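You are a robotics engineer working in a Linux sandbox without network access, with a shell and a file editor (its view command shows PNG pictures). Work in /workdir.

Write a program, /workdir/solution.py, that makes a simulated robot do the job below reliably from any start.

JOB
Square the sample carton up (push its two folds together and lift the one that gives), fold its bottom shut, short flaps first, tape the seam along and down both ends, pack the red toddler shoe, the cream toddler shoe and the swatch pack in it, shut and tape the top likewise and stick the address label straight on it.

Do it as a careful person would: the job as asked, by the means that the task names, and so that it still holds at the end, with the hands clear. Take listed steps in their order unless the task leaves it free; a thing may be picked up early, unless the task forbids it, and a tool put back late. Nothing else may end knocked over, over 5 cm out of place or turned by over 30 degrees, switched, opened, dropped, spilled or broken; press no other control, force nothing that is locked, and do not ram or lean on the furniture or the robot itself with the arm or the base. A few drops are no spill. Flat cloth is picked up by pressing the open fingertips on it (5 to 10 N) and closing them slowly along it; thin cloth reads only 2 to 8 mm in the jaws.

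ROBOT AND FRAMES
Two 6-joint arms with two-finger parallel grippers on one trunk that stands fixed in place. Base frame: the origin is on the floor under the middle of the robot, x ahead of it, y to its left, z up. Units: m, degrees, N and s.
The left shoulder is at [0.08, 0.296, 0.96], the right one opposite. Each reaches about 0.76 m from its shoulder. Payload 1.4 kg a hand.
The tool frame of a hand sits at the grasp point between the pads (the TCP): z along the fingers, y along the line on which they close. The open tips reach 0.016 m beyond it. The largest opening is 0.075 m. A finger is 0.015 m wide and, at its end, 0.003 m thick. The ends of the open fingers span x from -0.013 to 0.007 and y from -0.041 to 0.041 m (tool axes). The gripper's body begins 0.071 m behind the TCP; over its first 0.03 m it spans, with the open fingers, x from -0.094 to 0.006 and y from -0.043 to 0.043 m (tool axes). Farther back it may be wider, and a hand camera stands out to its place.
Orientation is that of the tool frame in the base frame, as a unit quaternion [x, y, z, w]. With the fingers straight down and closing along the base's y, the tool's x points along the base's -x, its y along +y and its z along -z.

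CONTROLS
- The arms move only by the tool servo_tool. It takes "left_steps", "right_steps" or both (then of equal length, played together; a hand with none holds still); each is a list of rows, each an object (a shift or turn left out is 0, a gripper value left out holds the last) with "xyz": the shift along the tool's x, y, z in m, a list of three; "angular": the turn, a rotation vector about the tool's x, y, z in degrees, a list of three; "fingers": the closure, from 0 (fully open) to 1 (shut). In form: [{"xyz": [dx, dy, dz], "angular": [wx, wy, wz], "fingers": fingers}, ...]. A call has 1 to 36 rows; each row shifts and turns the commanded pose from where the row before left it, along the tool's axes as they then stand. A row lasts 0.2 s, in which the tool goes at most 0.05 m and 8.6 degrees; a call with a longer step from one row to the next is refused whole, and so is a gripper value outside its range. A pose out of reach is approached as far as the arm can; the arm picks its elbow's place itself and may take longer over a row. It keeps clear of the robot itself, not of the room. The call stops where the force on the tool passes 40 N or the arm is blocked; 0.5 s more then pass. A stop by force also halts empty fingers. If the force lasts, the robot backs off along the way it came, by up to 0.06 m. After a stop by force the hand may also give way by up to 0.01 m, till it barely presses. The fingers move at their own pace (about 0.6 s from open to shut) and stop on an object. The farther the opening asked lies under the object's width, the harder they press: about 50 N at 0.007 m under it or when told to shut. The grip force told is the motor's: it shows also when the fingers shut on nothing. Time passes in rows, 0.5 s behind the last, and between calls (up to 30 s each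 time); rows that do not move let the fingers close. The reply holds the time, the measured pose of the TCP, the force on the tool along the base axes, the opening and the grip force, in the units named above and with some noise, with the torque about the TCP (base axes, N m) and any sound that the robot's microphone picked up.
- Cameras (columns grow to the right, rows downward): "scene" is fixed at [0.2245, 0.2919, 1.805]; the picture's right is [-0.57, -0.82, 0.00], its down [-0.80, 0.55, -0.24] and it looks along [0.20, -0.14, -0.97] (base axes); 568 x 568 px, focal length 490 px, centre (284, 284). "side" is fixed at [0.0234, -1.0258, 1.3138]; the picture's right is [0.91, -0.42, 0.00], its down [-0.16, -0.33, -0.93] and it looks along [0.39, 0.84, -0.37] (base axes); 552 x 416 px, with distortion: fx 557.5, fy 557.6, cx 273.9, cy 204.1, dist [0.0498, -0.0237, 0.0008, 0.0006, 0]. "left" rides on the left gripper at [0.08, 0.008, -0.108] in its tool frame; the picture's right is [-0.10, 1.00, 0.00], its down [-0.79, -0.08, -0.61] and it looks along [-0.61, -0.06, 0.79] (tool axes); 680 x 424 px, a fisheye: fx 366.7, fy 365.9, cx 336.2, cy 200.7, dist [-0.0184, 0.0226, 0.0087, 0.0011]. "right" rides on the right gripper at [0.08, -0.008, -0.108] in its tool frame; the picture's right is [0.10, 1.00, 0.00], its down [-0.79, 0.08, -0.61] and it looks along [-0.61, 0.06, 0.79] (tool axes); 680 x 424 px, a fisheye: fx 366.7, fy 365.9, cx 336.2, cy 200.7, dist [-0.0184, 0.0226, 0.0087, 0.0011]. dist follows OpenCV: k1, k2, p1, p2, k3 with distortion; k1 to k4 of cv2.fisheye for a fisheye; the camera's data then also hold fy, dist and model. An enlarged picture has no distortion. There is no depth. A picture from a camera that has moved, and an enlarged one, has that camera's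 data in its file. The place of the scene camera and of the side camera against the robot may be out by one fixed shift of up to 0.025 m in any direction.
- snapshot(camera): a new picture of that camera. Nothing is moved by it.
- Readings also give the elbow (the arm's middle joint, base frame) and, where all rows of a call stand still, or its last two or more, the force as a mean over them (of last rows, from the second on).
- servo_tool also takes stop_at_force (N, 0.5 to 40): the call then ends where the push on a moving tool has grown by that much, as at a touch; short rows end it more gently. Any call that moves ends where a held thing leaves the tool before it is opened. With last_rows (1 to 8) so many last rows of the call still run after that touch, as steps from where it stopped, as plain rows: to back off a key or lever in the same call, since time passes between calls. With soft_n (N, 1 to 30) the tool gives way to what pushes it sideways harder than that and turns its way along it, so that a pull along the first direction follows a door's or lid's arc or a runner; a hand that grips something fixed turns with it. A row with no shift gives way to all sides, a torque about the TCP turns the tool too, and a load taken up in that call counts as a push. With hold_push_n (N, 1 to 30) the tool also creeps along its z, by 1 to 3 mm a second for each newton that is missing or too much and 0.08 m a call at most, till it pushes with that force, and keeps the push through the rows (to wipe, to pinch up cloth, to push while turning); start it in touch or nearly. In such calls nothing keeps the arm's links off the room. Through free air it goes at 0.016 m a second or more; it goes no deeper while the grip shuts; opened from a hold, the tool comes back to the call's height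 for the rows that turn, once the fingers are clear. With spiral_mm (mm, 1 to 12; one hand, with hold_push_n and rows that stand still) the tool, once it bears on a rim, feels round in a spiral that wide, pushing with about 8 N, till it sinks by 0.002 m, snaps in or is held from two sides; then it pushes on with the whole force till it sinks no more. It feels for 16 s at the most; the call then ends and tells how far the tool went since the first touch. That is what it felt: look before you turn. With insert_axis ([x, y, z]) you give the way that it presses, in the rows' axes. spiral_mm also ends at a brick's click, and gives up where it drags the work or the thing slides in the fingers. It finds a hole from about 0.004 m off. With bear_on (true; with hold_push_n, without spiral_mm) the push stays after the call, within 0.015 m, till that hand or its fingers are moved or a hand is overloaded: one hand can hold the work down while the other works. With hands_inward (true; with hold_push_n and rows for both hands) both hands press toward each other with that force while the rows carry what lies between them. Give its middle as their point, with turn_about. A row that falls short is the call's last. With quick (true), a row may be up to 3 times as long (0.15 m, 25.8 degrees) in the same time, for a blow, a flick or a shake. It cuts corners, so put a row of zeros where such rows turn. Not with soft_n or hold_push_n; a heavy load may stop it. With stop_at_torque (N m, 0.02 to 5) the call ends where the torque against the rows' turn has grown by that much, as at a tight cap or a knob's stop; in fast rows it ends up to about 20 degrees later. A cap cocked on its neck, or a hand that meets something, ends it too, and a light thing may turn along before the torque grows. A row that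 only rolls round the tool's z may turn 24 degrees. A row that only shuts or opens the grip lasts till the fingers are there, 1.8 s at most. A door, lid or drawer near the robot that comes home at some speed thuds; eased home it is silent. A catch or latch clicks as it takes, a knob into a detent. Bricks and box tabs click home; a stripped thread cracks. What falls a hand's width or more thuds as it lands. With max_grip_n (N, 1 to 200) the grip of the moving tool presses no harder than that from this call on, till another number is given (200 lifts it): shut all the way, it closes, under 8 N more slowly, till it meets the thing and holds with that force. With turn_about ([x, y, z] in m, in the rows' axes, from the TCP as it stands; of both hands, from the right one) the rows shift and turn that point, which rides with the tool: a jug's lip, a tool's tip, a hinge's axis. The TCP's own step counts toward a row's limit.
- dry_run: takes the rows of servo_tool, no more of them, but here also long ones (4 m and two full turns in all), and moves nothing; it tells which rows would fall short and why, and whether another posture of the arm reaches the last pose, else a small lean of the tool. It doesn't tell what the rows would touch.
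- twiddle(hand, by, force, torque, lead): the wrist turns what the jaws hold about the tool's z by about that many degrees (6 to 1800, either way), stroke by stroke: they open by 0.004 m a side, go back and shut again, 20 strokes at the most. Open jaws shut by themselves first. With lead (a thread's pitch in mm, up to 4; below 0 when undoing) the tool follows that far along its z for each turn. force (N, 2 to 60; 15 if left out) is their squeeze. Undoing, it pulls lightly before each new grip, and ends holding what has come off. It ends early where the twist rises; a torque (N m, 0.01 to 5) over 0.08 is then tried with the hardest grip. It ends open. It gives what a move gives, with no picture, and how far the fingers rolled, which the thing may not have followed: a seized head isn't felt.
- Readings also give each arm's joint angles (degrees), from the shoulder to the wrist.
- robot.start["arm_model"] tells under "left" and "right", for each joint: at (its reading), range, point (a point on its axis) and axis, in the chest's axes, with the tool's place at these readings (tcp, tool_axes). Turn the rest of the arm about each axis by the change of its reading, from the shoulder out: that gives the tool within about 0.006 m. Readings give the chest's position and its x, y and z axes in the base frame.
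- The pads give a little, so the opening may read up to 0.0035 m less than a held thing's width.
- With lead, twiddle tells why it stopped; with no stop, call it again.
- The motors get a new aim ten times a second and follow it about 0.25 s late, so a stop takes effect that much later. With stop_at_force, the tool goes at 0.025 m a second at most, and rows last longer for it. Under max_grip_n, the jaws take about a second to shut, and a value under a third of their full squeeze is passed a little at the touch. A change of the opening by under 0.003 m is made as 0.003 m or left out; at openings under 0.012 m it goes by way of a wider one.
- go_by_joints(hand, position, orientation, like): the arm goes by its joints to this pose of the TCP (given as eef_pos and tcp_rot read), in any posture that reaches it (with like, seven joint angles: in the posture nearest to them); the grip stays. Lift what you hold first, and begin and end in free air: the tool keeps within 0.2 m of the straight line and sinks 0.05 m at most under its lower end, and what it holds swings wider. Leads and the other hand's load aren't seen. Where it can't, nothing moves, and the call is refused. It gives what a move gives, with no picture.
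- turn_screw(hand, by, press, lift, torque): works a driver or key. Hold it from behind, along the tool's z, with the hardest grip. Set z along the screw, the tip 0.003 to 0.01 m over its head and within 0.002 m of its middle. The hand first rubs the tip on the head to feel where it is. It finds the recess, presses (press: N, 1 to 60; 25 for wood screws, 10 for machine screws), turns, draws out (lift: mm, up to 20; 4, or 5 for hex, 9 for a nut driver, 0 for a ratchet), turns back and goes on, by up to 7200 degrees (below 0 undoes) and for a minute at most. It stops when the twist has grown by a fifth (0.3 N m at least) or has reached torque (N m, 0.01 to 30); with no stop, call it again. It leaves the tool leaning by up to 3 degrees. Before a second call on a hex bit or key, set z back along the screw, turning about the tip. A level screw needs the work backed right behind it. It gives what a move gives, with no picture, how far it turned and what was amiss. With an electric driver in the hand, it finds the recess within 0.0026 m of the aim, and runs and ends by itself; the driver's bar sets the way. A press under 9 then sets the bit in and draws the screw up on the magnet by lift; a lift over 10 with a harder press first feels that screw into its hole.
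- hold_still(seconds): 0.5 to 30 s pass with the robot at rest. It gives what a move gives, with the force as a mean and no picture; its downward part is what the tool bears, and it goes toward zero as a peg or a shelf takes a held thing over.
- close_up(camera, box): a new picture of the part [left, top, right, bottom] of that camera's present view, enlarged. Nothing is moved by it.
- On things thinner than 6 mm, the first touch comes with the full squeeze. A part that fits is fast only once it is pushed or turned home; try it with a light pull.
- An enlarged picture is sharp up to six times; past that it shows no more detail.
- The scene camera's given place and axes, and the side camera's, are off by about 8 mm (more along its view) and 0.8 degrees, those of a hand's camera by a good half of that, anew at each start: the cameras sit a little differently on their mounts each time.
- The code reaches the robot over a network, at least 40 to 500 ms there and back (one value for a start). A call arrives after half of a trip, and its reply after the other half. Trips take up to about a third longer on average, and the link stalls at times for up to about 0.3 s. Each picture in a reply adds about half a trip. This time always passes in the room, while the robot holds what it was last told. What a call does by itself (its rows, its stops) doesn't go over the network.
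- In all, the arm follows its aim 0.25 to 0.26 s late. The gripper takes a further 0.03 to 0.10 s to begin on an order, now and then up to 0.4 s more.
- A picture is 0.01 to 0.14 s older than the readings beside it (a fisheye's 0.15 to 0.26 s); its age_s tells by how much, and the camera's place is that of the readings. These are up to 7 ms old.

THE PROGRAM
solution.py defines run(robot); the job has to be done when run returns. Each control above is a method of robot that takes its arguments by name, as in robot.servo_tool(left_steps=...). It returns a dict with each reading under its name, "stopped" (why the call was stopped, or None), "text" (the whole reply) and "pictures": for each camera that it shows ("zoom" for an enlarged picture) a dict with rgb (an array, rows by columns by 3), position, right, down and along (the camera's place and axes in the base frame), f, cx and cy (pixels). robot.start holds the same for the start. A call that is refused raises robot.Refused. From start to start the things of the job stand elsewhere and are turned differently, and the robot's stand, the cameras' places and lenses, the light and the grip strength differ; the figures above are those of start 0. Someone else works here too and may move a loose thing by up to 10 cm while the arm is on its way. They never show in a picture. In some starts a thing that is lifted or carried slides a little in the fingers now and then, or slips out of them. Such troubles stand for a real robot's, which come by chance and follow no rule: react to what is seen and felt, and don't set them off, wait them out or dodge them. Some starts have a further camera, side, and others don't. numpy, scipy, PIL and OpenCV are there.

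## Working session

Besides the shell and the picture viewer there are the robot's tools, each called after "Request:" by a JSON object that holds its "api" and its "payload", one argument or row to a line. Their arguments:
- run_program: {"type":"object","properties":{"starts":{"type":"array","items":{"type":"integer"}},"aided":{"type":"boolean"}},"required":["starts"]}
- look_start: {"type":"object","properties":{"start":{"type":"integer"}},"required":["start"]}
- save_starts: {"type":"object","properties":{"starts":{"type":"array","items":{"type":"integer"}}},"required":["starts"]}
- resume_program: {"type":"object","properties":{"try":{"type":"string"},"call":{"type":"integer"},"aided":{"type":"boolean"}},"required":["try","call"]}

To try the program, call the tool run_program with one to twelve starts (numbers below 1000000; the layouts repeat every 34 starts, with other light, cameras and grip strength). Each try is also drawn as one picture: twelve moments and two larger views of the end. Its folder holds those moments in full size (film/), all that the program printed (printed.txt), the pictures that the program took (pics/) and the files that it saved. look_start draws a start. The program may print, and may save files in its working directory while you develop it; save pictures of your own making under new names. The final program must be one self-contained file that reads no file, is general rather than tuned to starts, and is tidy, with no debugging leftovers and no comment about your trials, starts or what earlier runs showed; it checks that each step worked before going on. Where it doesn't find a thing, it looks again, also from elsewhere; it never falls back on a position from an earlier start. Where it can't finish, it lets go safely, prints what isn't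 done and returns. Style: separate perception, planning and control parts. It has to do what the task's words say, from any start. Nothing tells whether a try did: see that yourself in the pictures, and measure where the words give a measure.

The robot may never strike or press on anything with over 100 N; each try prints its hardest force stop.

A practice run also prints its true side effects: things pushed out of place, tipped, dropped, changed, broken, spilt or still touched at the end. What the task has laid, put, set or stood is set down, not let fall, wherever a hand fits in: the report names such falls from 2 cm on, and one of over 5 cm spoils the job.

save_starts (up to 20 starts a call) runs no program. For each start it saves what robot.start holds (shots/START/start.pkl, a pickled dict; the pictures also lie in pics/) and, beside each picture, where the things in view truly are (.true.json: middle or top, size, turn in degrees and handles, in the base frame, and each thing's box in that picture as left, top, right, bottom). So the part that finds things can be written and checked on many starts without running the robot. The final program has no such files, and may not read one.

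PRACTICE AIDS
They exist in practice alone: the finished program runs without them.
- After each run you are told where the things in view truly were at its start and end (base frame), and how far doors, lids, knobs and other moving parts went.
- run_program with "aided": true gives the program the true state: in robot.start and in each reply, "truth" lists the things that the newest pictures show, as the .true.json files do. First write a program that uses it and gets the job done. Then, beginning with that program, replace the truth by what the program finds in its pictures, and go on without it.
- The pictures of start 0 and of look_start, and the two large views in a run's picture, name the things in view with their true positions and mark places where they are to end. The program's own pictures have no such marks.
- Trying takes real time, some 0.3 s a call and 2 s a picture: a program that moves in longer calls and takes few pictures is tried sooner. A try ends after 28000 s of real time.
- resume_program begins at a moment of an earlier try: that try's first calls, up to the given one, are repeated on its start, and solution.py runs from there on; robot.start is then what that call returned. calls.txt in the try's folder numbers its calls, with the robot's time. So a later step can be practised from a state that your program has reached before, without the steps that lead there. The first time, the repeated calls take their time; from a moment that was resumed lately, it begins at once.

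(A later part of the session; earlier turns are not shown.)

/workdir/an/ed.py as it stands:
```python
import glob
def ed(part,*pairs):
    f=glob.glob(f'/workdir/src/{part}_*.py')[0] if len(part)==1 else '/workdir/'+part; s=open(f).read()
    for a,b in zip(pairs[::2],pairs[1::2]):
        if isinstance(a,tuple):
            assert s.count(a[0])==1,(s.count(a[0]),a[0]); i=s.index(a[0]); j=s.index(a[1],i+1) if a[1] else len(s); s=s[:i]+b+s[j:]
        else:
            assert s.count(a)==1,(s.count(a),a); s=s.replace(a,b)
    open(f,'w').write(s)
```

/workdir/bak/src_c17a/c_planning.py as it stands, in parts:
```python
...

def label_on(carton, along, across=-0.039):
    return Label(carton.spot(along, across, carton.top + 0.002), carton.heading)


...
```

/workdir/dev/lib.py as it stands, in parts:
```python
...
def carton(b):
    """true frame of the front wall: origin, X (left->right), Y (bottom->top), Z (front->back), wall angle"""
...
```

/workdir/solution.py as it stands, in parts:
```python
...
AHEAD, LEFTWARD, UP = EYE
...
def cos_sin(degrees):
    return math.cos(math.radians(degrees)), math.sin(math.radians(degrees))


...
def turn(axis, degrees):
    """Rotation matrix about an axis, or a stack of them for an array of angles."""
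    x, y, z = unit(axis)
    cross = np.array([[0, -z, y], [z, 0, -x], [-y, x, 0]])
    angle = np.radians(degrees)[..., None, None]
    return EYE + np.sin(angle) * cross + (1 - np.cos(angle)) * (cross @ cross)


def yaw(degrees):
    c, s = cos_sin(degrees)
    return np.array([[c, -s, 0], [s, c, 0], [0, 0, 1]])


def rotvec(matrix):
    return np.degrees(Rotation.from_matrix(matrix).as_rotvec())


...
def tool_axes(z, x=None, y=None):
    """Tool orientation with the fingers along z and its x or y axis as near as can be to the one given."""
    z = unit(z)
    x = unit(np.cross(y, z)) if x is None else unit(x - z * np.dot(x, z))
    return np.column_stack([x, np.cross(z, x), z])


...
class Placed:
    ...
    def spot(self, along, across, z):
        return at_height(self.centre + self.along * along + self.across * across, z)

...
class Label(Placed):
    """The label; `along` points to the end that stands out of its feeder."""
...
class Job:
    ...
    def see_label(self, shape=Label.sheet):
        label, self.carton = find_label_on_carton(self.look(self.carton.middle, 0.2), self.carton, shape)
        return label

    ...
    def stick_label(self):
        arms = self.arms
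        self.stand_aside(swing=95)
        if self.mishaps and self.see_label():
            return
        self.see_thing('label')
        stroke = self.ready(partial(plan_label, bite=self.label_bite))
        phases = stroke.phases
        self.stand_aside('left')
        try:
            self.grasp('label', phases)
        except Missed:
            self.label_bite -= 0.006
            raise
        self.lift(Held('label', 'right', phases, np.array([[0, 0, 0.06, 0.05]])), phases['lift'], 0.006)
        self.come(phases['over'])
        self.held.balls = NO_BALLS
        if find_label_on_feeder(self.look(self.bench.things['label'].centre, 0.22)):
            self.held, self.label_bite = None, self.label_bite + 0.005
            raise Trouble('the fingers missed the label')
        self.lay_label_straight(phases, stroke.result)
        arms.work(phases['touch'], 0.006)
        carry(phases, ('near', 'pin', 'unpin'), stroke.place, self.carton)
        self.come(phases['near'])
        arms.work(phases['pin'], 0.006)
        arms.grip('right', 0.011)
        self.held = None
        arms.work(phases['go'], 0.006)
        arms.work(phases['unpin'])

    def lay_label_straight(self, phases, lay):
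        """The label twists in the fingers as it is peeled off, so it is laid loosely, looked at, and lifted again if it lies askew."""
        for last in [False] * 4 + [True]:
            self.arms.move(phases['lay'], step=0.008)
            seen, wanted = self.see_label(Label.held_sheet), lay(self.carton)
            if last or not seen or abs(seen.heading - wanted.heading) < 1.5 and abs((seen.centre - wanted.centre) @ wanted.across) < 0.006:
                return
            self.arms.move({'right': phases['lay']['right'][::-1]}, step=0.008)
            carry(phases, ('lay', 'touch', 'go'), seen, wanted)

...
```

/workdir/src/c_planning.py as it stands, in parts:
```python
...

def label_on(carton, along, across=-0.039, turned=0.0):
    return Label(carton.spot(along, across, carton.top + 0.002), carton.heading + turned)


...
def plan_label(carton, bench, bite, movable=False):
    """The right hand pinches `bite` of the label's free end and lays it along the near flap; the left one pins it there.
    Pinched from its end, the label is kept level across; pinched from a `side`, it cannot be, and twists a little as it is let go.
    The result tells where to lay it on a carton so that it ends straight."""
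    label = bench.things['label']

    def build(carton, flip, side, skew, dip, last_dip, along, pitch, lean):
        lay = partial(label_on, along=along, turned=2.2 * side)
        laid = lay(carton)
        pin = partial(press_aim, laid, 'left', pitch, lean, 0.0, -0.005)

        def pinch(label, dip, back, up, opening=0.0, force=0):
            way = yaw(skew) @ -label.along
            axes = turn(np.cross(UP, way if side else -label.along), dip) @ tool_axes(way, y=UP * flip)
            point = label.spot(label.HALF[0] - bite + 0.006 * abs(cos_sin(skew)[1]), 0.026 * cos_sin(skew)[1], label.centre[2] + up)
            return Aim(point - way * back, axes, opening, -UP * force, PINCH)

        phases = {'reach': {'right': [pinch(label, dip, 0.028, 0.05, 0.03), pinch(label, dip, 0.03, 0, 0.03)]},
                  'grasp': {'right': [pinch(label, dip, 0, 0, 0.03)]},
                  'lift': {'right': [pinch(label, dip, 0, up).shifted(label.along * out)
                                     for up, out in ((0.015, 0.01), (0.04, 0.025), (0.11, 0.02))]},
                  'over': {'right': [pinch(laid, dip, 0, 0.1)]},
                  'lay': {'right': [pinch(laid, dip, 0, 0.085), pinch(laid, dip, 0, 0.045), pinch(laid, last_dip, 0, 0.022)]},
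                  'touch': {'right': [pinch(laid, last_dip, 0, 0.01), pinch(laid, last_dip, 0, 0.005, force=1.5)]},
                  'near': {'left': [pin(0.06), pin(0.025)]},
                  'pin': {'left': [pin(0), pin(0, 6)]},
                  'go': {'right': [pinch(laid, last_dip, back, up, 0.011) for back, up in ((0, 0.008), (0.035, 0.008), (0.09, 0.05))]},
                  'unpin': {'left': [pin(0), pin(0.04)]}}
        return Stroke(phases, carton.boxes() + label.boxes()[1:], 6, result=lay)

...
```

View /workdir/pics/side_pinch.png

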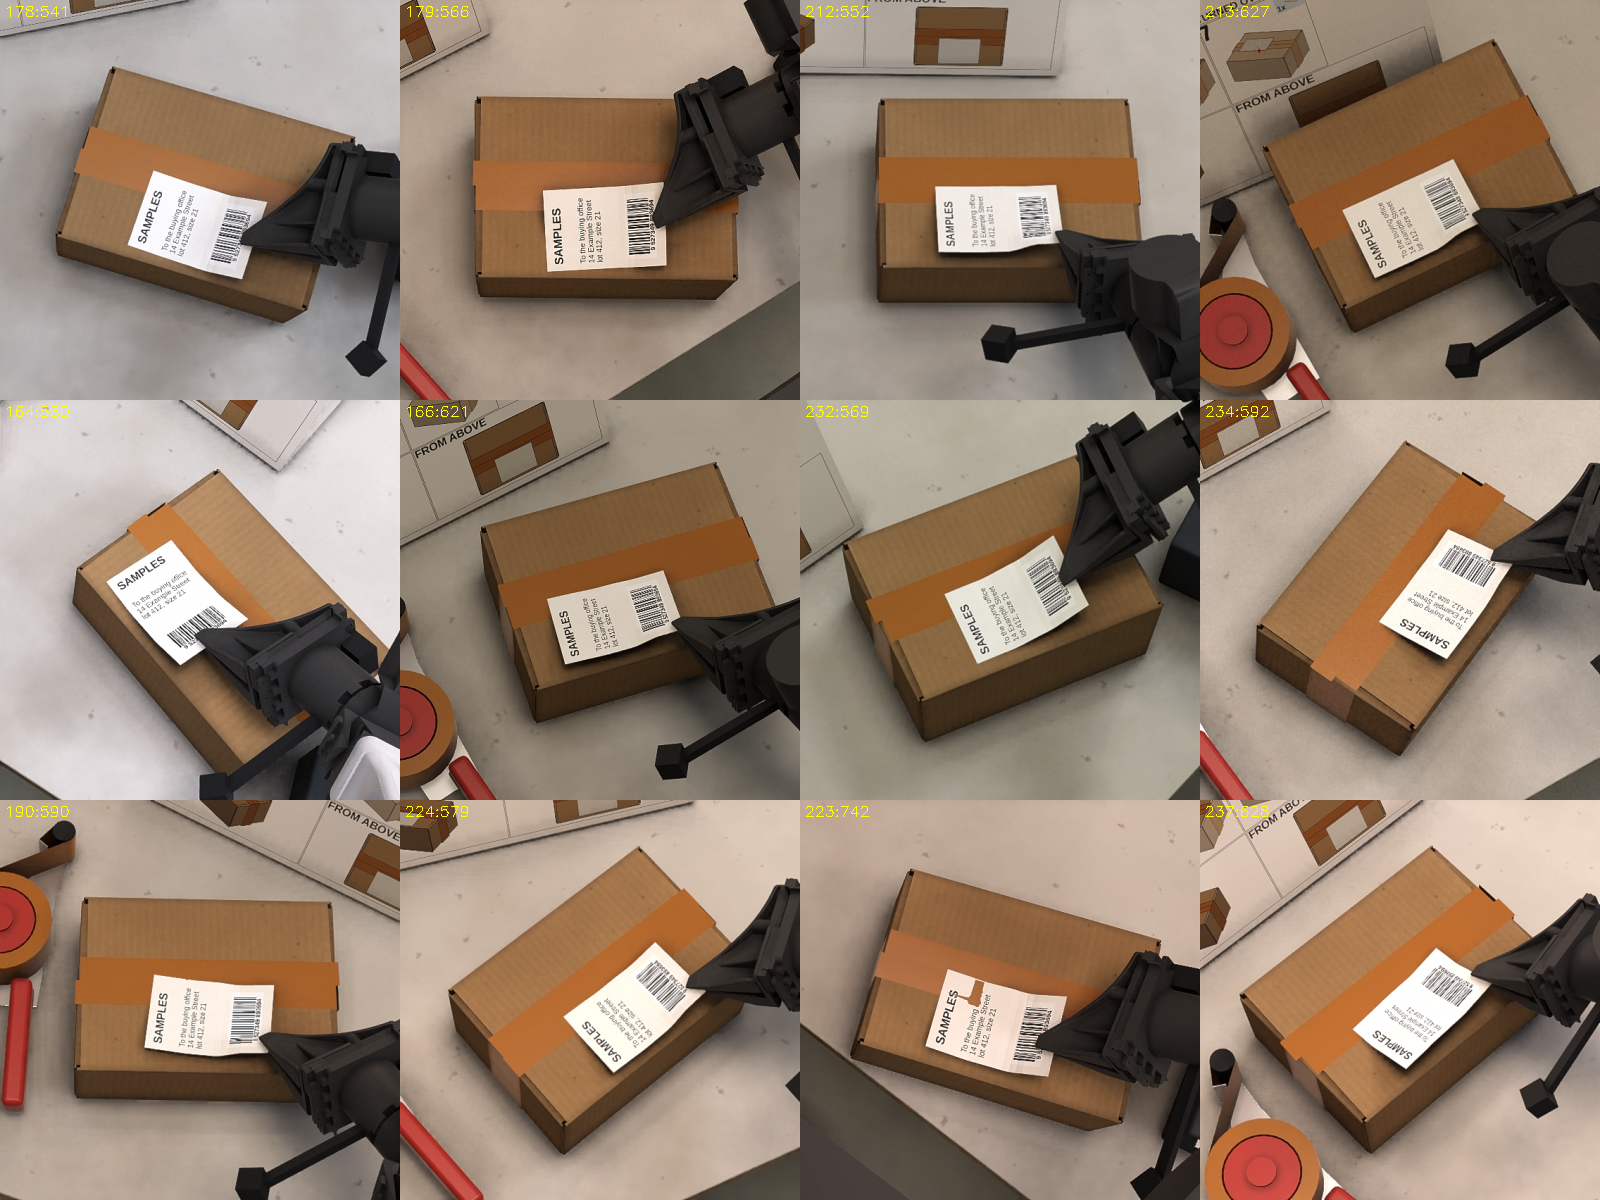

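```bash
cd /workdir/an && python3 - <<'EOF'
from ed import ed
ed('c','''def label_on(carton, along, across=-0.039, turned=0.0):
    return Label(carton.spot(along, across, carton.top + 0.002), carton.heading + turned)''','''def label_on(carton, along, across=-0.039):
    return Label(carton.spot(along, across, carton.top + 0.002), carton.heading)''',
'''    Pinched from its end, the label is kept level across; pinched from a `side`, it cannot be, and twists a little as it is let go.
    The result tells where to lay it on a carton so that it ends straight."""''',
'''    Pinched from its end, the label is kept level across, or it would twist as it is let go; pinched from a `side`, it stays flat.
    The result tells where to lay it on a carton, and what shape it has while it is held there."""''',
'partial(label_on, along=along, turned=2.2 * side)','partial(label_on, along=along)',
'6, result=lay)','6, result=(lay, Label.sheet if side else Label.held_sheet))')
ed('e','self.lay_label_straight(phases, stroke.result)','self.lay_label_straight(phases, *stroke.result)',
'def lay_label_straight(self, phases, lay):','def lay_label_straight(self, phases, lay, shape):','self.see_label(Label.held_sheet)','self.see_label(shape)')
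EOF
cd .. && cat src/[a-e]_*.py > solution.py && python3 an/lint.py; sed -n '/^def label_on/,/^def plan_press_label/p' src/c_planning.py; cd an && timeout 500 python3 fake2.py 20 33 | cut -c1-220 | tail -8
```

```text
Counter({130: 76, 140: 10, 150: 1}) 3009
def label_on(carton, along, across=-0.039):
    return Label(carton.spot(along, across, carton.top + 0.002), carton.heading)


def press_aim(label, hand, pitch, lean, opening, along, up, force=0):
    return Aim(label.spot(along, 0, label.centre[2] + up), hand_axes(label, hand, pitch, lean, 90), opening, -UP * force, OUTER_CORNER)


def plan_label(carton, bench, bite, movable=False):
    """The right hand pinches `bite` of the label's free end and lays it along the near flap; the left one pins it there.
    Pinched from its end, the label is kept level across, or it would twist as it is let go; pinched from a `side`, it stays flat.
    The result tells where to lay it on a carton, and what shape it has while it is held there."""
    label = bench.things['label']

    def build(carton, flip, side, skew, dip, last_dip, along, pitch, lean):
        lay = partial(label_on, along=along)
        laid = lay(carton)
        pin = partial(press_aim, laid, 'left', pitch, lean, 0.0, -0.005)

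        def pinch(label, dip, back, up, opening=0.0, force=0):
            way = yaw(skew) @ -label.along
            axes = turn(np.cross(UP, way if side else -label.along), dip) @ tool_axes(way, y=UP * flip)
            point = label.spot(label.HALF[0] - bite + 0.006 * abs(cos_sin(skew)[1]), 0.026 * cos_sin(skew)[1], label.centre[2] + up)
            return Aim(point - way * back, axes, opening, -UP * force, PINCH)

        phases = {'reach': {'right': [pinch(label, dip, 0.028, 0.05, 0.03), pinch(label, dip, 0.03, 0, 0.03)]},
                  'grasp': {'right': [pinch(label, dip, 0, 0, 0.03)]},
                  'lift': {'right': [pinch(label, dip, 0, up).shifted(label.along * out)
                                     for up, out in ((0.015, 0.01), (0.04, 0.025), (0.11, 0.02))]},
                  'over': {'right': [pinch(laid, dip, 0, 0.1)]},
                  'lay': {'right': [pinch(laid, dip, 0, 0.085), pinch(laid, dip, 0, 0.045), pinch(laid, last_dip, 0, 0.022)]},
                  'touch': {'right': [pinch(laid, last_dip, 0, 0.01), pinch(laid, last_dip, 0, 0.005, force=1.5)]},
                  'near': {'left': [pin(0.06), pin(0.025)]},
                  'pin': {'left': [pin(0), pin(0, 6)]},
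                  'go': {'right': [pinch(laid, last_dip, back, up, 0.011) for back, up in ((0, 0.008), (0.035, 0.008), (0.09, 0.05))]},
                  'unpin': {'left': [pin(0), pin(0.04)]}}
        return Stroke(phases, carton.boxes() + label.boxes()[1:], 6, result=(lay, Label.sheet if side else Label.held_sheet))

    skews = {0: (-45, 0, 45), -1: (-100, -80, -52), 1: (52, 80, 100)}
    return cheapest(tune(partial(build, flip=flip, side=side), carton, bench, movable, ['label'], skew=skews[side], dip=(8, 15, 42, 2),
                         last_dip=(20, 30, 42), along=(-0.01, 0, 0.045), pitch=(0, 10, 30), lean=(15, 35, 45))
                    for flip, side in ((1, 0), (1, -1), (-1, 0), (-1, 1)))


def plan_press_label(carton, bench, spot, movable=False):
20 cpu 58 calls 368 t 1270 8: [edge -46] [edge -45] 9: [strain 1.0] 14: [high lab 1.02]
33 cpu 36 calls 354 t 1226 
```

```bash
cd /workdir/an && python3 - <<'EOF'
from pl import *
for sk in (0,20,-80):
    along=yaw(-100)@AHEAD; way=yaw(sk)@-along; c,s=cos_sin(30)
    new=turn(np.cross(UP,way if sk<-50 else -along),30)@tool_axes(way,y=UP); old=tool_axes(way*c-UP*s,y=UP)
    print(sk,np.linalg.norm(rotvec(new@old.T)).round(1),'z',new[:,2].round(2),'y.across',(new[:,1]@np.cross(UP,along)).round(3),(old[:,1]@np.cross(UP,along)).round(3))
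EOF
cd .. && cp -r src bak/src_c25b && cp solution.py bak/solution_c25b.py && tail -3 solution.py
```

```text
0 0.0 z [ 0.15  0.85 -0.5 ] y.across -0.0 0.0
20 10.3 z [-0.2   0.86 -0.47] y.across -0.0 -0.171
-80 0.0 z [ 0.87  0.   -0.5 ] y.across 0.492 0.492
            print(f'Stopped: {trouble}. Not done: {", ".join(name for name, _ in steps[done:])}.')
            return
    print('The carton is packed, taped and labelled.')
```

Request:
{"api": "run_program", "payload": {
  "starts": [241,242,246,248,252,253,258,260,263,271,273,291]
}}

```text
start 241: the program ran to its end; ended at 1588 s after 629 calls; force stops 0; side effects: none; picture: runs/115_start241/film.png
truly, at the start (base frame, m): toddler shoe middle [0.345, 0.248, 0.762], turned -1.0 degrees; sample carton inside top [0.494, -0.042, 0.828], turned -179.0 degrees; toddler shoe middle [0.402, 0.392, 0.763], turned -99.0 degrees; swatch pack middle [0.49, 0.267, 0.752], turned -94.0 degrees; address label middle [0.343, -0.448, 0.815], turned -93.0 degrees; sample carton back wall middle [0.325, -0.088, 0.752], turned to 178.0 degrees (shut 90.0, open 0.0); sample carton back top flap middle [0.326, -0.182, 0.752], turned to 0.0 degrees (shut 90.0, open 0.0); sample carton back bottom flap middle [0.324, 0.005, 0.752], turned to 0.0 degrees (shut 90.0, open 0.0); sample carton right top flap middle [0.291, -0.179, 0.745], turned to -0.0 degrees (shut 90.0, open 0.0); sample carton right bottom flap middle [0.289, 0.001, 0.745], turned to -0.0 degrees (shut 90.0, open 0.0); sample carton front top flap middle [0.496, -0.18, 0.742], turned to 0.0 degrees (shut 90.0, open 0.0); sample carton front bottom flap middle [0.494, 0.007, 0.742], turned to 0.0 degrees (shut 90.0, open 0.0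); sample carton left wall middle [0.53, -0.086, 0.749], turned to 2.0 degrees (shut 90.0, open 0.0); sample carton left top flap middle [0.531, -0.176, 0.749], turned to 0.0 degrees (shut 90.0, open 0.0); sample carton left bottom flap middle [0.529, 0.004, 0.749], turned to 0.0 degrees (shut 90.0, open 0.0); red tape gun middle [0.423, 0.127, 0.769], turned 7.0 degrees
truly, at the end (base frame, m): sample carton middle [0.314, -0.121, 0.792], turned 58.0 degrees; toddler shoe middle [0.384, -0.111, 0.768], turned 58.0 degrees; sample carton inside top [0.388, -0.167, 0.748], turned 58.0 degrees; toddler shoe middle [0.443, -0.142, 0.768], turned -121.0 degrees; swatch pack middle [0.349, -0.235, 0.76], turned 60.0 degrees; address label middle [0.352, -0.153, 0.845], turned -33.0 degrees; label feeder middle [0.369, -0.45, 0.777], turned -93.0 degrees; sample carton left wall middle [0.325, -0.268, 0.792], turned to 88.0 degrees (shut 90.0, open 0.0); sample carton left top flap middle [0.346, -0.231, 0.839], turned to 89.9 degrees (shut 90.0, open 0.0); cream jar middle [0.225, -0.838, 0.763], turned -93.0 degrees; sample carton left bottom flap middle [0.346, -0.231, 0.745], turned to 89.7 degrees (shut 90.0, open 0.0)
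truly, parts that move: sample carton back wall turns from 90 (shut) to 0 (open) degrees: 178 at the start, 45 to 178 on the way, 92 at the end; sample carton back top flap turns from 90 (shut) to 0 (open) degrees: 0 at the start, -3.9 to 90.3 on the way, 90.2 at the end; sample carton back bottom flap turns from 90 (shut) to 0 (open) degrees: 0 at the start, -1.9 to 90.5 on the way, 90 at the end; sample carton right top flap turns from 90 (shut) to 0 (open) degrees: -0 at the start, -1.2 to 109.7 on the way, 89.9 at the end; sample carton right bottom flap turns from 90 (shut) to 0 (open) degrees: -0 at the start, -0 to 154.5 on the way, 89.7 at the end; sample carton front top flap turns from 90 (shut) to 0 (open) degrees: 0 at the start, -1.7 to 90.3 on the way, 90 at the end; sample carton front bottom flap turns from 90 (shut) to 0 (open) degrees: 0 at the start, 0 to 90.6 on the way, 90 at the end; sample carton left wall turns from 90 (shut) to 0 (open) degrees: 2 at the start, 2 to 135 on the way, 88 at the end
Trying again: what the fingers held has left them.
Trying again: the tape does not cover the seam.
The carton is packed, taped and labelled.

start 242: the program ran to its end; ended at 1743 s after 611 calls; force stops 0; side effects: none; picture: runs/115_start242/film.png
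truly, at the start (base frame, m): sample carton middle [0.507, 0.022, 0.742], turned -83.0 degrees; toddler shoe middle [0.532, 0.359, 0.762], turned -160.0 degrees; sample carton inside top [0.463, 0.017, 0.828], turned -83.0 degrees; toddler shoe middle [0.543, 0.508, 0.763], turned 174.0 degrees; swatch pack middle [0.674, 0.367, 0.752], turned -167.0 degrees; address label middle [0.589, -0.348, 0.815], turned -106.0 degrees; sample carton front bottom flap middle [0.414, 0.011, 0.742], turned to 0.0 degrees (shut 90.0, open 0.0); sample carton left bottom flap middle [0.413, 0.046, 0.749], turned to 0.0 degrees (shut 90.0, open 0.0); sample carton back bottom flap middle [0.435, -0.158, 0.752], turned to 0.0 degrees (shut 90.0, open 0.0); sample carton right bottom flap middle [0.443, -0.192, 0.745], turned to -0.0 degrees (shut 90.0, open 0.0); sample carton left wall middle [0.503, 0.057, 0.749], turned to 2.0 degrees (shut 90.0, open 0.0); sample carton back wall middle [0.528, -0.146, 0.752], turned to 178.0 degrees (shut 90.0, open 0.0); red tape gun middle [0.587, 0.207, 0.769], turned 4.0 degrees; sample carton right wall middle [0.533, -0.181, 0.745], turned to 2.0 degrees (shut 90.0, open 0.0); sample carton left top flap middle [0.592, 0.068, 0.749], turned to 0.0 degrees (shut 90.0, open 0.0); sample carton front top flap middle [0.6, 0.034, 0.742], turned to 0.0 degrees (shut 90.0, open 0.0)
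truly, at the end (base frame, m): sample carton middle [0.456, -0.017, 0.792], turned 80.0 degrees; toddler shoe middle [0.515, 0.012, 0.768], turned -107.0 degrees; sample carton inside top [0.541, -0.032, 0.748], turned 80.0 degrees; toddler shoe middle [0.571, 0.0, 0.768], turned -106.0 degrees; swatch pack middle [0.533, -0.103, 0.76], turned 82.0 degrees; address label middle [0.502, -0.024, 0.845], turned -11.0 degrees; cream jar middle [0.403, -0.76, 0.763], turned -92.0 degrees
truly, parts that move: sample carton front bottom flap turns from 90 (shut) to 0 (open) degrees: 0 at the start, 0 to 90.5 on the way, 90 at the end; sample carton left bottom flap turns from 90 (shut) to 0 (open) degrees: 0 at the start, -0.1 to 155.6 on the way, 89.7 at the end; sample carton back bottom flap turns from 90 (shut) to 0 (open) degrees: 0 at the start, -5 to 90.5 on the way, 90 at the end; sample carton right bottom flap turns from 90 (shut) to 0 (open) degrees: -0 at the start, -0 to 160 on the way, 89.7 at the end; sample carton left wall turns from 90 (shut) to 0 (open) degrees: 2 at the start, 2 to 135 on the way, 88.2 at the end; sample carton back wall turns from 90 (shut) to 0 (open) degrees: 178 at the start, 45 to 178 on the way, 91.8 at the end; sample carton right wall turns from 90 (shut) to 0 (open) degrees: 2 at the start, 2 to 135 on the way, 88.2 at the end; sample carton left top flap turns from 90 (shut) to 0 (open) degrees: 0 at the start, -0.6 to 116 on the way, 89.9 at the end
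Trying again: a flap does not go down.
Trying again: a flap does not go down.
Trying again: a flap does not go down.
Trying again: a flap does not go down.
The carton is packed, taped and labelled.

start 246: the program ran to its end; ended at 1404 s after 539 calls; force stops 0; side effects: none; picture: runs/115_start246/film.png
truly, at the start (base frame, m): toddler shoe middle [0.318, 0.348, 0.762], turned 1.0 degrees; sample carton inside top [0.34, 0.043, 0.828], turned -91.0 degrees; toddler shoe middle [0.535, 0.468, 0.763], turned -95.0 degrees; swatch pack middle [0.447, 0.458, 0.752], turned -164.0 degrees; address label middle [0.345, -0.347, 0.815], turned -91.0 degrees; label feeder middle [0.371, -0.347, 0.777], turned -91.0 degrees; sample carton right bottom flap middle [0.292, -0.161, 0.745], turned to -0.0 degrees (shut 90.0, open 0.0); sample carton right wall middle [0.382, -0.163, 0.745], turned to 2.0 degrees (shut 90.0, open 0.0); sample carton back bottom flap middle [0.289, -0.126, 0.752], turned to 0.0 degrees (shut 90.0, open 0.0); sample carton back wall middle [0.383, -0.127, 0.752], turned to 178.0 degrees (shut 90.0, open 0.0); sample carton right top flap middle [0.472, -0.163, 0.745], turned to -0.0 degrees (shut 90.0, open 0.0); sample carton back top flap middle [0.476, -0.128, 0.752], turned to 0.0 degrees (shut 90.0, open 0.0); cream jar middle [0.244, -0.741, 0.763], turned -91.0 degrees; red tape gun middle [0.4, 0.231, 0.769], turned 9.0 degrees; buffing brush middle [0.321, -0.777, 0.761], turned -87.0 degrees
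truly, at the end (base frame, m): sample carton middle [0.349, -0.067, 0.792], turned 61.0 degrees; toddler shoe middle [0.414, -0.056, 0.768], turned 59.0 degrees; sample carton inside top [0.425, -0.11, 0.748], turned 61.0 degrees; toddler shoe middle [0.475, -0.095, 0.768], turned -117.0 degrees; swatch pack middle [0.387, -0.179, 0.76], turned 62.0 degrees; address label middle [0.386, -0.097, 0.845], turned -30.0 degrees; cream jar middle [0.244, -0.741, 0.763], turned -91.0 degrees; label feeder middle [0.371, -0.347, 0.777], turned -91.0 degrees; buffing brush middle [0.321, -0.777, 0.761], turned -87.0 degrees; cream jar middle [0.243, -0.821, 0.763], turned -91.0 degrees; sample carton left wall middle [0.367, -0.215, 0.792], turned to 89.0 degrees (shut 90.0, open 0.0); sample carton left top flap middle [0.387, -0.177, 0.839], turned to 89.9 degrees (shut 90.0, open 0.0)
truly, parts that move: sample carton right bottom flap turns from 90 (shut) to 0 (open) degrees: -0 at the start, -0 to 167.2 on the way, 89.7 at the end; sample carton right wall turns from 90 (shut) to 0 (open) degrees: 2 at the start, 2 to 135 on the way, 89 at the end; sample carton back bottom flap turns from 90 (shut) to 0 (open) degrees: 0 at the start, -6 to 90.8 on the way, 90 at the end; sample carton back wall turns from 90 (shut) to 0 (open) degrees: 178 at the start, 45 to 178 on the way, 91 at the end; sample carton right top flap turns from 90 (shut) to 0 (open) degrees: -0 at the start, -0 to 112.6 on the way, 89.9 at the end; sample carton back top flap turns from 90 (shut) to 0 (open) degrees: 0 at the start, -1.7 to 90.3 on the way, 90.2 at the end; sample carton left bottom flap turns from 90 (shut) to 0 (open) degrees: 0 at the start, 0 to 152.1 on the way, 89.7 at the end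; sample carton front bottom flap turns from 90 (shut) to 0 (open) degrees: 0 at the start, 0 to 90.7 on the way, 90 at the end
The carton is packed, taped and labelled.

start 248: the program ran to its end; ended at 1563 s after 579 calls; force stops 0; side effects: none; picture: runs/115_start248/film.png
truly, at the start (base frame, m): toddler shoe middle [0.318, 0.299, 0.762], turned 175.0 degrees; sample carton inside top [0.302, -0.075, 0.828], turned -97.0 degrees; toddler shoe middle [0.48, 0.311, 0.763], turned 55.0 degrees; swatch pack middle [0.625, 0.227, 0.752], turned 16.0 degrees; address label middle [0.284, -0.442, 0.815], turned -93.0 degrees; sample carton left wall middle [0.35, -0.045, 0.749], turned to 2.0 degrees (shut 90.0, open 0.0); sample carton left bottom flap middle [0.261, -0.035, 0.749], turned to 0.0 degrees (shut 90.0, open 0.0); sample carton front bottom flap middle [0.253, -0.07, 0.742], turned to 0.0 degrees (shut 90.0, open 0.0); sample carton left top flap middle [0.44, -0.056, 0.749], turned to 0.0 degrees (shut 90.0, open 0.0); sample carton front top flap middle [0.439, -0.091, 0.742], turned to 0.0 degrees (shut 90.0, open 0.0); sample carton back wall middle [0.327, -0.249, 0.752], turned to 178.0 degrees (shut 90.0, open 0.0); sample carton back bottom flap middle [0.234, -0.238, 0.752], turned to 0.0 degrees (shut 90.0, open 0.0); sample carton back top flap middle [0.42, -0.26, 0.752], turned to 0.0 degrees (shut 90.0, open 0.0); sample carton right bottom flap middle [0.233, -0.274, 0.745], turned to -0.0 degrees (shut 90.0, open 0.0); red tape gun middle [0.408, 0.106, 0.769], turned 4.0 degrees; sample carton right top flap middle [0.412, -0.294, 0.745], turned to -0.0 degrees (shut 90.0, open 0.0)
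truly, at the end (base frame, m): sample carton middle [0.312, -0.092, 0.792], turned 57.0 degrees; toddler shoe middle [0.369, -0.081, 0.768], turned -127.0 degrees; sample carton inside top [0.384, -0.14, 0.748], turned 57.0 degrees; toddler shoe middle [0.427, -0.123, 0.768], turned -119.0 degrees; swatch pack middle [0.336, -0.206, 0.76], turned -128.0 degrees; address label middle [0.336, -0.142, 0.845], turned -34.0 degrees; label feeder middle [0.31, -0.443, 0.777], turned -93.0 degrees; sample carton left wall middle [0.316, -0.244, 0.792], turned to 91.9 degrees (shut 90.0, open 0.0); sample carton left top flap middle [0.341, -0.209, 0.839], turned to 89.9 degrees (shut 90.0, open 0.0); cream jar middle [0.154, -0.845, 0.763], turned -96.0 degrees
truly, parts that move: sample carton left wall turns from 90 (shut) to 0 (open) degrees: 2 at the start, 2 to 135 on the way, 91.9 at the end; sample carton left bottom flap turns from 90 (shut) to 0 (open) degrees: 0 at the start, 0 to 164.9 on the way, 89.7 at the end; sample carton front bottom flap turns from 90 (shut) to 0 (open) degrees: 0 at the start, 0 to 90.5 on the way, 90 at the end; sample carton left top flap turns from 90 (shut) to 0 (open) degrees: 0 at the start, -1.5 to 111.1 on the way, 89.9 at the end; sample carton front top flap turns from 90 (shut) to 0 (open) degrees: 0 at the start, 0 to 90.3 on the way, 90.2 at the end; sample carton back wall turns from 90 (shut) to 0 (open) degrees: 178 at the start, 45 to 178 on the way, 88.1 at the end; sample carton back bottom flap turns from 90 (shut) to 0 (open) degrees: 0 at the start, -5.1 to 90.5 on the way, 90 at the end; sample carton back top flap turns from 90 (shut) to 0 (open) degrees: 0 at the start, -1.9 to 90.3 on the way, 90.2 at the end
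Trying again: the fingers do not get round the red shoe.
Trying again: what the fingers held has left them.
The carton is packed, taped and labelled.

start 252: the program ran to its end; ended at 1406 s after 525 calls; force stops 0; side effects: none; picture: runs/115_start252/film.png
truly, at the start (base frame, m): toddler shoe middle [0.439, 0.289, 0.762], turned -5.0 degrees; sample carton inside top [0.427, -0.017, 0.828], turned -97.0 degrees; toddler shoe middle [0.571, 0.35, 0.763], turned 166.0 degrees; swatch pack middle [0.427, 0.465, 0.752], turned 52.0 degrees; address label middle [0.39, -0.406, 0.815], turned -97.0 degrees; label feeder middle [0.415, -0.409, 0.777], turned -97.0 degrees; sample carton right bottom flap middle [0.358, -0.215, 0.745], turned to -0.0 degrees (shut 90.0, open 0.0); sample carton back bottom flap middle [0.358, -0.18, 0.752], turned to 0.0 degrees (shut 90.0, open 0.0); sample carton right wall middle [0.447, -0.226, 0.745], turned to 2.0 degrees (shut 90.0, open 0.0); sample carton back wall middle [0.451, -0.191, 0.752], turned to 178.0 degrees (shut 90.0, open 0.0); cream jar middle [0.246, -0.786, 0.763], turned -97.0 degrees; sample carton back top flap middle [0.544, -0.203, 0.752], turned to 0.0 degrees (shut 90.0, open 0.0)
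truly, at the end (base frame, m): sample carton middle [0.374, -0.054, 0.792], turned 63.0 degrees; toddler shoe middle [0.435, -0.045, 0.768], turned 60.0 degrees; sample carton inside top [0.452, -0.093, 0.748], turned 63.0 degrees; toddler shoe middle [0.494, -0.078, 0.768], turned -119.0 degrees; swatch pack middle [0.422, -0.167, 0.76], turned -117.0 degrees; address label middle [0.41, -0.087, 0.845], turned -27.0 degrees; label feeder middle [0.416, -0.409, 0.777], turned -97.0 degrees; cream jar middle [0.246, -0.786, 0.763], turned -97.0 degrees; buffing brush middle [0.318, -0.83, 0.761], turned -93.0 degrees; cream jar middle [0.236, -0.865, 0.763], turned -97.0 degrees
truly, parts that move: sample carton right bottom flap turns from 90 (shut) to 0 (open) degrees: -0 at the start, -0 to 162.6 on the way, 89.7 at the end; sample carton back bottom flap turns from 90 (shut) to 0 (open) degrees: 0 at the start, -6.2 to 90.8 on the way, 90 at the end; sample carton right wall turns from 90 (shut) to 0 (open) degrees: 2 at the start, 2 to 94.1 on the way, 88.8 at the end; sample carton back wall turns from 90 (shut) to 0 (open) degrees: 178 at the start, 45 to 178 on the way, 91.2 at the end; sample carton back top flap turns from 90 (shut) to 0 (open) degrees: 0 at the start, -1.5 to 90.3 on the way, 90.2 at the end; sample carton left bottom flap turns from 90 (shut) to 0 (open) degrees: 0 at the start, 0 to 154.6 on the way, 89.7 at the end; sample carton front bottom flap turns from 90 (shut) to 0 (open) degrees: 0 at the start, 0 to 90.8 on the way, 90 at the end; sample carton left wall turns from 90 (shut) to 0 (open) degrees: 2 at the start, 2 to 135 on the way, 88.8 at the end
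The carton is packed, taped and labelled.

start 253: the program ran to its end; ended at 888 s after 346 calls; force stops 0; side effects: none; picture: runs/115_start253/film.png
truly, at the start (base frame, m): sample carton middle [0.367, -0.029, 0.742], turned -79.0 degrees; toddler shoe middle [0.65, 0.369, 0.762], turned 7.0 degrees; sample carton inside top [0.323, -0.037, 0.828], turned -79.0 degrees; toddler shoe middle [0.297, 0.407, 0.763], turned 74.0 degrees; swatch pack middle [0.397, 0.338, 0.752], turned 37.0 degrees; address label middle [0.434, -0.396, 0.815], turned -118.0 degrees; red tape gun middle [0.445, 0.153, 0.769], turned 7.0 degrees; label feeder middle [0.457, -0.408, 0.777], turned -118.0 degrees; sample carton left wall middle [0.36, 0.006, 0.749], turned to 2.0 degrees (shut 90.0, open 0.0); sample carton right bottom flap middle [0.317, -0.247, 0.745], turned to -0.0 degrees (shut 90.0, open 0.0); sample carton left top flap middle [0.449, 0.022, 0.749], turned to 0.0 degrees (shut 90.0, open 0.0); sample carton left bottom flap middle [0.272, -0.011, 0.749], turned to 0.0 degrees (shut 90.0, open 0.0); sample carton back bottom flap middle [0.306, -0.213, 0.752], turned to 0.0 degrees (shut 90.0, open 0.0); sample carton front top flap middle [0.459, -0.011, 0.742], turned to 0.0 degrees (shut 90.0, open 0.0); sample carton front bottom flap middle [0.275, -0.046, 0.742], turned to 0.0 degrees (shut 90.0, open 0.0); sample carton back wall middle [0.399, -0.196, 0.752], turned to 178.0 degrees (shut 90.0, open 0.0)
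truly, at the end (base frame, m): sample carton middle [0.235, -0.341, 0.785], turned 74.0 degrees; toddler shoe middle [0.65, 0.369, 0.762], turned 7.0 degrees; sample carton inside top [0.329, -0.368, 0.788], turned 74.0 degrees; toddler shoe middle [0.297, 0.407, 0.763], turned 74.0 degrees; swatch pack middle [0.397, 0.338, 0.752], turned 37.0 degrees; address label middle [0.436, -0.397, 0.814], turned -118.0 degrees; sample carton left top flap middle [0.234, -0.463, 0.906], turned to 0.7 degrees (shut 90.0, open 0.0); sample carton left wall middle [0.276, -0.476, 0.827], turned to 87.7 degrees (shut 90.0, open 0.0); sample carton back top flap middle [0.341, -0.364, 0.951], turned to -0.6 degrees (shut 90.0, open 0.0); sample carton front top flap middle [0.193, -0.328, 0.868], turned to 0.9 degrees (shut 90.0, open 0.0); sample carton left bottom flap middle [0.307, -0.44, 0.787], turned to 92.6 degrees (shut 90.0, open 0.0); sample carton back wall middle [0.384, -0.377, 0.868], turned to 92.3 degrees (shut 90.0, open 0.0); sample carton back bottom flap middle [0.37, -0.373, 0.803], turned to 90.4 degrees (shut 90.0, open 0.0); sample carton front bottom flap middle [0.295, -0.358, 0.762], turned to 90.3 degrees (shut 90.0, open 0.0); sample carton right top flap middle [0.302, -0.229, 0.906], turned to -0.1 degrees (shut 90.0, open 0.0); sample carton right bottom flap middle [0.351, -0.288, 0.792], turned to 97.8 degrees (shut 90.0, open 0.0)
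truly, parts that move: sample carton left wall turns from 90 (shut) to 0 (open) degrees: 2 at the start, 2 to 135 on the way, 87.7 at the end; sample carton right bottom flap turns from 90 (shut) to 0 (open) degrees: -0 at the start, -0 to 165.7 on the way, 97.8 at the end; sample carton left top flap turns from 90 (shut) to 0 (open) degrees: 0 at the start, 0 to 0.7 on the way, 0.7 at the end; sample carton left bottom flap turns from 90 (shut) to 0 (open) degrees: 0 at the start, 0 to 152.2 on the way, 92.6 at the end; sample carton back bottom flap turns from 90 (shut) to 0 (open) degrees: 0 at the start, -12.4 to 90.9 on the way, 90.4 at the end; sample carton front top flap turns from 90 (shut) to 0 (open) degrees: 0 at the start, -1.8 to 2.9 on the way, 0.9 at the end; sample carton front bottom flap turns from 90 (shut) to 0 (open) degrees: 0 at the start, -0.2 to 90.8 on the way, 90.3 at the end; sample carton back wall turns from 90 (shut) to 0 (open) degrees: 178 at the start, 45 to 178 on the way, 92.3 at the end
Trying again: the tape does not run down the end.
Trying again: the carton is not as it should be.
Stopped: the carton is not as it should be. Not done: turn the carton over, pack the swatch pack, turn the free end to the right, pack the red shoe, pack the cream shoe, fold the short top flaps, fold the long top flaps, tape the top, stick the label on, press the label down.

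start 258: the program ran to its end; ended at 2043 s after 724 calls; force stops 0; side effects: none; picture: runs/115_start258/film.png
truly, at the start (base frame, m): toddler shoe middle [0.519, 0.392, 0.762], turned 8.0 degrees; sample carton inside top [0.47, -0.065, 0.828], turned -85.0 degrees; toddler shoe middle [0.484, 0.291, 0.763], turned -10.0 degrees; swatch pack middle [0.629, 0.284, 0.752], turned -14.0 degrees; address label middle [0.343, -0.423, 0.815], turned -115.0 degrees; label feeder middle [0.366, -0.434, 0.777], turned -115.0 degrees; sample carton right bottom flap middle [0.444, -0.274, 0.745], turned to -0.0 degrees (shut 90.0, open 0.0); sample carton back bottom flap middle [0.437, -0.239, 0.752], turned to 0.0 degrees (shut 90.0, open 0.0); sample carton back wall middle [0.53, -0.231, 0.752], turned to 178.0 degrees (shut 90.0, open 0.0); cream jar middle [0.282, -0.847, 0.763], turned -96.0 degrees
truly, at the end (base frame, m): sample carton middle [0.471, -0.058, 0.792], turned 85.0 degrees; toddler shoe middle [0.526, -0.026, 0.768], turned 78.0 degrees; sample carton inside top [0.557, -0.065, 0.748], turned 85.0 degrees; toddler shoe middle [0.588, -0.033, 0.769], turned 81.0 degrees; swatch pack middle [0.553, -0.139, 0.76], turned -94.0 degrees; address label middle [0.513, -0.061, 0.845], turned -3.0 degrees; label feeder middle [0.366, -0.434, 0.777], turned -115.0 degrees; cream jar middle [0.282, -0.847, 0.763], turned -96.0 degrees
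truly, parts that move: sample carton right bottom flap turns from 90 (shut) to 0 (open) degrees: -0 at the start, -0 to 161.7 on the way, 89.7 at the end; sample carton back bottom flap turns from 90 (shut) to 0 (open) degrees: 0 at the start, -5.6 to 90.8 on the way, 90 at the end; sample carton back wall turns from 90 (shut) to 0 (open) degrees: 178 at the start, 45 to 178 on the way, 91.1 at the end; sample carton left bottom flap turns from 90 (shut) to 0 (open) degrees: 0 at the start, 0 to 155.9 on the way, 89.7 at the end; sample carton front bottom flap turns from 90 (shut) to 0 (open) degrees: 0 at the start, 0 to 90.9 on the way, 90 at the end; sample carton left wall turns from 90 (shut) to 0 (open) degrees: 2 at the start, 2 to 135 on the way, 88.9 at the end; sample carton left top flap turns from 90 (shut) to 0 (open) degrees: 0 at the start, -1 to 115.8 on the way, 89.8 at the end; sample carton front top flap turns from 90 (shut) to 0 (open) degrees: 0 at the start, 0 to 90.3 on the way, 89.8 at the end
Trying again: what the fingers held has left them.
Trying again: what the fingers held has left them.
Trying again: a hand does not get to its place.
The carton is packed, taped and labelled.

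start 260: the program ran to its end; ended at 1730 s after 669 calls; force stops 0; side effects: none; picture: runs/115_start260/film.png
truly, at the start (base frame, m): sample carton middle [0.378, -0.087, 0.742], turned -97.0 degrees; toddler shoe middle [0.331, 0.417, 0.762], turned -54.0 degrees; sample carton inside top [0.334, -0.082, 0.828], turned -97.0 degrees; toddler shoe middle [0.516, 0.447, 0.763], turned 161.0 degrees; swatch pack middle [0.542, 0.315, 0.752], turned -171.0 degrees; address label middle [0.417, -0.452, 0.815], turned -122.0 degrees; sample carton left bottom flap middle [0.293, -0.042, 0.749], turned to 0.0 degrees (shut 90.0, open 0.0); sample carton front bottom flap middle [0.285, -0.076, 0.742], turned to 0.0 degrees (shut 90.0, open 0.0); sample carton left wall middle [0.382, -0.052, 0.749], turned to 2.0 degrees (shut 90.0, open 0.0); red tape gun middle [0.466, 0.155, 0.769], turned -3.0 degrees; sample carton back bottom flap middle [0.265, -0.245, 0.752], turned to 0.0 degrees (shut 90.0, open 0.0); sample carton back wall middle [0.358, -0.256, 0.752], turned to 178.0 degrees (shut 90.0, open 0.0); sample carton left top flap middle [0.472, -0.063, 0.749], turned to 0.0 degrees (shut 90.0, open 0.0); sample carton front top flap middle [0.471, -0.098, 0.742], turned to 0.0 degrees (shut 90.0, open 0.0); sample carton back top flap middle [0.451, -0.267, 0.752], turned to 0.0 degrees (shut 90.0, open 0.0)
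truly, at the end (base frame, m): sample carton middle [0.495, -0.229, 0.792], turned -115.0 degrees; toddler shoe middle [0.405, -0.145, 0.768], turned -113.0 degrees; sample carton inside top [0.416, -0.193, 0.748], turned -115.0 degrees; toddler shoe middle [0.459, -0.179, 0.768], turned -117.0 degrees; swatch pack middle [0.382, -0.271, 0.76], turned 67.0 degrees; address label middle [0.385, -0.168, 0.845], turned -25.0 degrees; label feeder middle [0.439, -0.466, 0.777], turned -122.0 degrees; sample carton right wall middle [0.364, -0.307, 0.792], turned to 87.7 degrees (shut 90.0, open 0.0); sample carton right top flap middle [0.381, -0.267, 0.839], turned to 89.9 degrees (shut 90.0, open 0.0); cream jar middle [0.195, -0.813, 0.763], turned -95.0 degrees; sample carton right bottom flap middle [0.381, -0.267, 0.745], turned to 89.7 degrees (shut 90.0, open 0.0); sample carton back top flap middle [0.374, -0.181, 0.843], turned to 90.0 degrees (shut 90.0, open 0.0); buffing brush middle [0.269, -0.854, 0.761], turned -91.0 degrees; sample carton front top flap middle [0.456, -0.211, 0.843], turned to 90.2 degrees (shut 90.0, open 0.0)
truly, parts that move: sample carton left bottom flap turns from 90 (shut) to 0 (open) degrees: 0 at the start, 0 to 154.6 on the way, 89.7 at the end; sample carton front bottom flap turns from 90 (shut) to 0 (open) degrees: 0 at the start, 0 to 90.7 on the way, 90 at the end; sample carton left wall turns from 90 (shut) to 0 (open) degrees: 2 at the start, 2 to 135 on the way, 87.7 at the end; sample carton back bottom flap turns from 90 (shut) to 0 (open) degrees: 0 at the start, -10 to 90.8 on the way, 90 at the end; sample carton back wall turns from 90 (shut) to 0 (open) degrees: 178 at the start, 45 to 178 on the way, 92.3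 at the end; sample carton left top flap turns from 90 (shut) to 0 (open) degrees: 0 at the start, -1.9 to 113.3 on the way, 89.9 at the end; sample carton front top flap turns from 90 (shut) to 0 (open) degrees: 0 at the start, -3.1 to 90.3 on the way, 90.2 at the end; sample carton back top flap turns from 90 (shut) to 0 (open) degrees: 0 at the start, -3.2 to 90.3 on the way, 90 at the end
Trying again: the tape does not cover the seam.
Trying again: what the fingers held has left them.
The carton is packed, taped and labelled.

start 263: the program ran to its end; ended at 1656 s after 653 calls; force stops 0; side effects: none; picture: runs/115_start263/film.png
truly, at the start (base frame, m): sample carton middle [0.463, -0.128, 0.742], turned -79.0 degrees; toddler shoe middle [0.397, 0.223, 0.762], turned 5.0 degrees; sample carton inside top [0.419, -0.136, 0.828], turned -79.0 degrees; toddler shoe middle [0.372, 0.372, 0.763], turned 76.0 degrees; swatch pack middle [0.566, 0.239, 0.752], turned -36.0 degrees; address label middle [0.495, -0.483, 0.815], turned -76.0 degrees; label feeder middle [0.52, -0.477, 0.777], turned -76.0 degrees; sample carton right bottom flap middle [0.414, -0.346, 0.745], turned to -0.0 degrees (shut 90.0, open 0.0); sample carton back bottom flap middle [0.403, -0.313, 0.752], turned to 0.0 degrees (shut 90.0, open 0.0); sample carton back wall middle [0.495, -0.295, 0.752], turned to 178.0 degrees (shut 90.0, open 0.0); cream jar middle [0.249, -0.884, 0.763], turned -94.0 degrees; buffing brush middle [0.323, -0.924, 0.761], turned -90.0 degrees; sample carton back top flap middle [0.587, -0.277, 0.752], turned to 0.0 degrees (shut 90.0, open 0.0)
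truly, at the end (base frame, m): sample carton middle [0.316, -0.121, 0.792], turned 55.0 degrees; toddler shoe middle [0.378, -0.115, 0.768], turned 53.0 degrees; sample carton inside top [0.387, -0.17, 0.748], turned 55.0 degrees; toddler shoe middle [0.437, -0.148, 0.768], turned -116.0 degrees; swatch pack middle [0.356, -0.223, 0.76], turned -124.0 degrees; address label middle [0.369, -0.127, 0.845], turned -34.0 degrees; sample carton left wall middle [0.32, -0.268, 0.792], turned to 87.8 degrees (shut 90.0, open 0.0); sample carton left top flap middle [0.343, -0.231, 0.839], turned to 89.9 degrees (shut 90.0, open 0.0); label feeder middle [0.52, -0.477, 0.777], turned -76.0 degrees; sample carton left bottom flap middle [0.343, -0.231, 0.745], turned to 89.7 degrees (shut 90.0, open 0.0)
truly, parts that move: sample carton right bottom flap turns from 90 (shut) to 0 (open) degrees: -0 at the start, -0 to 160.1 on the way, 89.7 at the end; sample carton back bottom flap turns from 90 (shut) to 0 (open) degrees: 0 at the start, -10.9 to 90.7 on the way, 90 at the end; sample carton back wall turns from 90 (shut) to 0 (open) degrees: 178 at the start, 45 to 178 on the way, 92.2 at the end; sample carton back top flap turns from 90 (shut) to 0 (open) degrees: 0 at the start, -1.5 to 90.3 on the way, 90.2 at the end; sample carton left bottom flap turns from 90 (shut) to 0 (open) degrees: 0 at the start, 0 to 164.9 on the way, 89.7 at the end; sample carton front bottom flap turns from 90 (shut) to 0 (open) degrees: 0 at the start, 0 to 90.8 on the way, 90 at the end; sample carton left wall turns from 90 (shut) to 0 (open) degrees: 2 at the start, 2 to 135 on the way, 87.8 at the end; sample carton left top flap turns from 90 (shut) to 0 (open) degrees: 0 at the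 start, -1.8 to 115.6 on the way, 89.9 at the end
Trying again: the roller has left the carton.
Trying again: the red shoe is held too near its end.
The carton is packed, taped and labelled.

start 271: the program ran to its end; ended at 1483 s after 558 calls; force stops 0; side effects: none; picture: runs/115_start271/film.png
truly, at the start (base frame, m): sample carton middle [0.453, -0.031, 0.742], turned -95.0 degrees; toddler shoe middle [0.411, 0.279, 0.762], turned -3.0 degrees; sample carton inside top [0.409, -0.027, 0.828], turned -95.0 degrees; toddler shoe middle [0.394, 0.431, 0.763], turned 3.0 degrees; swatch pack middle [0.647, 0.357, 0.752], turned 126.0 degrees; address label middle [0.384, -0.416, 0.815], turned -95.0 degrees; sample carton front bottom flap middle [0.36, -0.022, 0.742], turned to 0.0 degrees (shut 90.0, open 0.0); sample carton left bottom flap middle [0.367, 0.012, 0.749], turned to 0.0 degrees (shut 90.0, open 0.0); sample carton back bottom flap middle [0.345, -0.192, 0.752], turned to 0.0 degrees (shut 90.0, open 0.0); red tape gun middle [0.484, 0.156, 0.769], turned 5.0 degrees; sample carton left wall middle [0.456, 0.004, 0.749], turned to 2.0 degrees (shut 90.0, open 0.0); sample carton back wall middle [0.438, -0.2, 0.752], turned to 178.0 degrees (shut 90.0, open 0.0); sample carton left top flap middle [0.546, -0.004, 0.749], turned to 0.0 degrees (shut 90.0, open 0.0); sample carton front top flap middle [0.547, -0.039, 0.742], turned to 0.0 degrees (shut 90.0, open 0.0); sample carton back top flap middle [0.532, -0.208, 0.752], turned to 0.0 degrees (shut 90.0, open 0.0); label feeder middle [0.41, -0.418, 0.777], turned -95.0 degrees
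truly, at the end (base frame, m): sample carton middle [0.331, -0.112, 0.792], turned 53.0 degrees; toddler shoe middle [0.389, -0.106, 0.768], turned 51.0 degrees; toddler shoe middle [0.442, -0.151, 0.769], turned 52.0 degrees; swatch pack middle [0.353, -0.222, 0.76], turned 61.0 degrees; address label middle [0.371, -0.147, 0.845], turned -38.0 degrees; label feeder middle [0.41, -0.418, 0.777], turned -95.0 degrees; sample carton left wall middle [0.326, -0.261, 0.792], turned to 89.7 degrees (shut 90.0, open 0.0); sample carton left top flap middle [0.352, -0.227, 0.839], turned to 89.9 degrees (shut 90.0, open 0.0); cream jar middle [0.252, -0.801, 0.763], turned -95.0 degrees; sample carton left bottom flap middle [0.352, -0.227, 0.745], turned to 89.7 degrees (shut 90.0, open 0.0); buffing brush middle [0.325, -0.843, 0.761], turned -91.0 degrees; sample carton back top flap middle [0.435, -0.191, 0.843], turned to 90.2 degrees (shut 90.0, open 0.0); cream jar middle [0.245, -0.88, 0.763], turned -95.0 degrees
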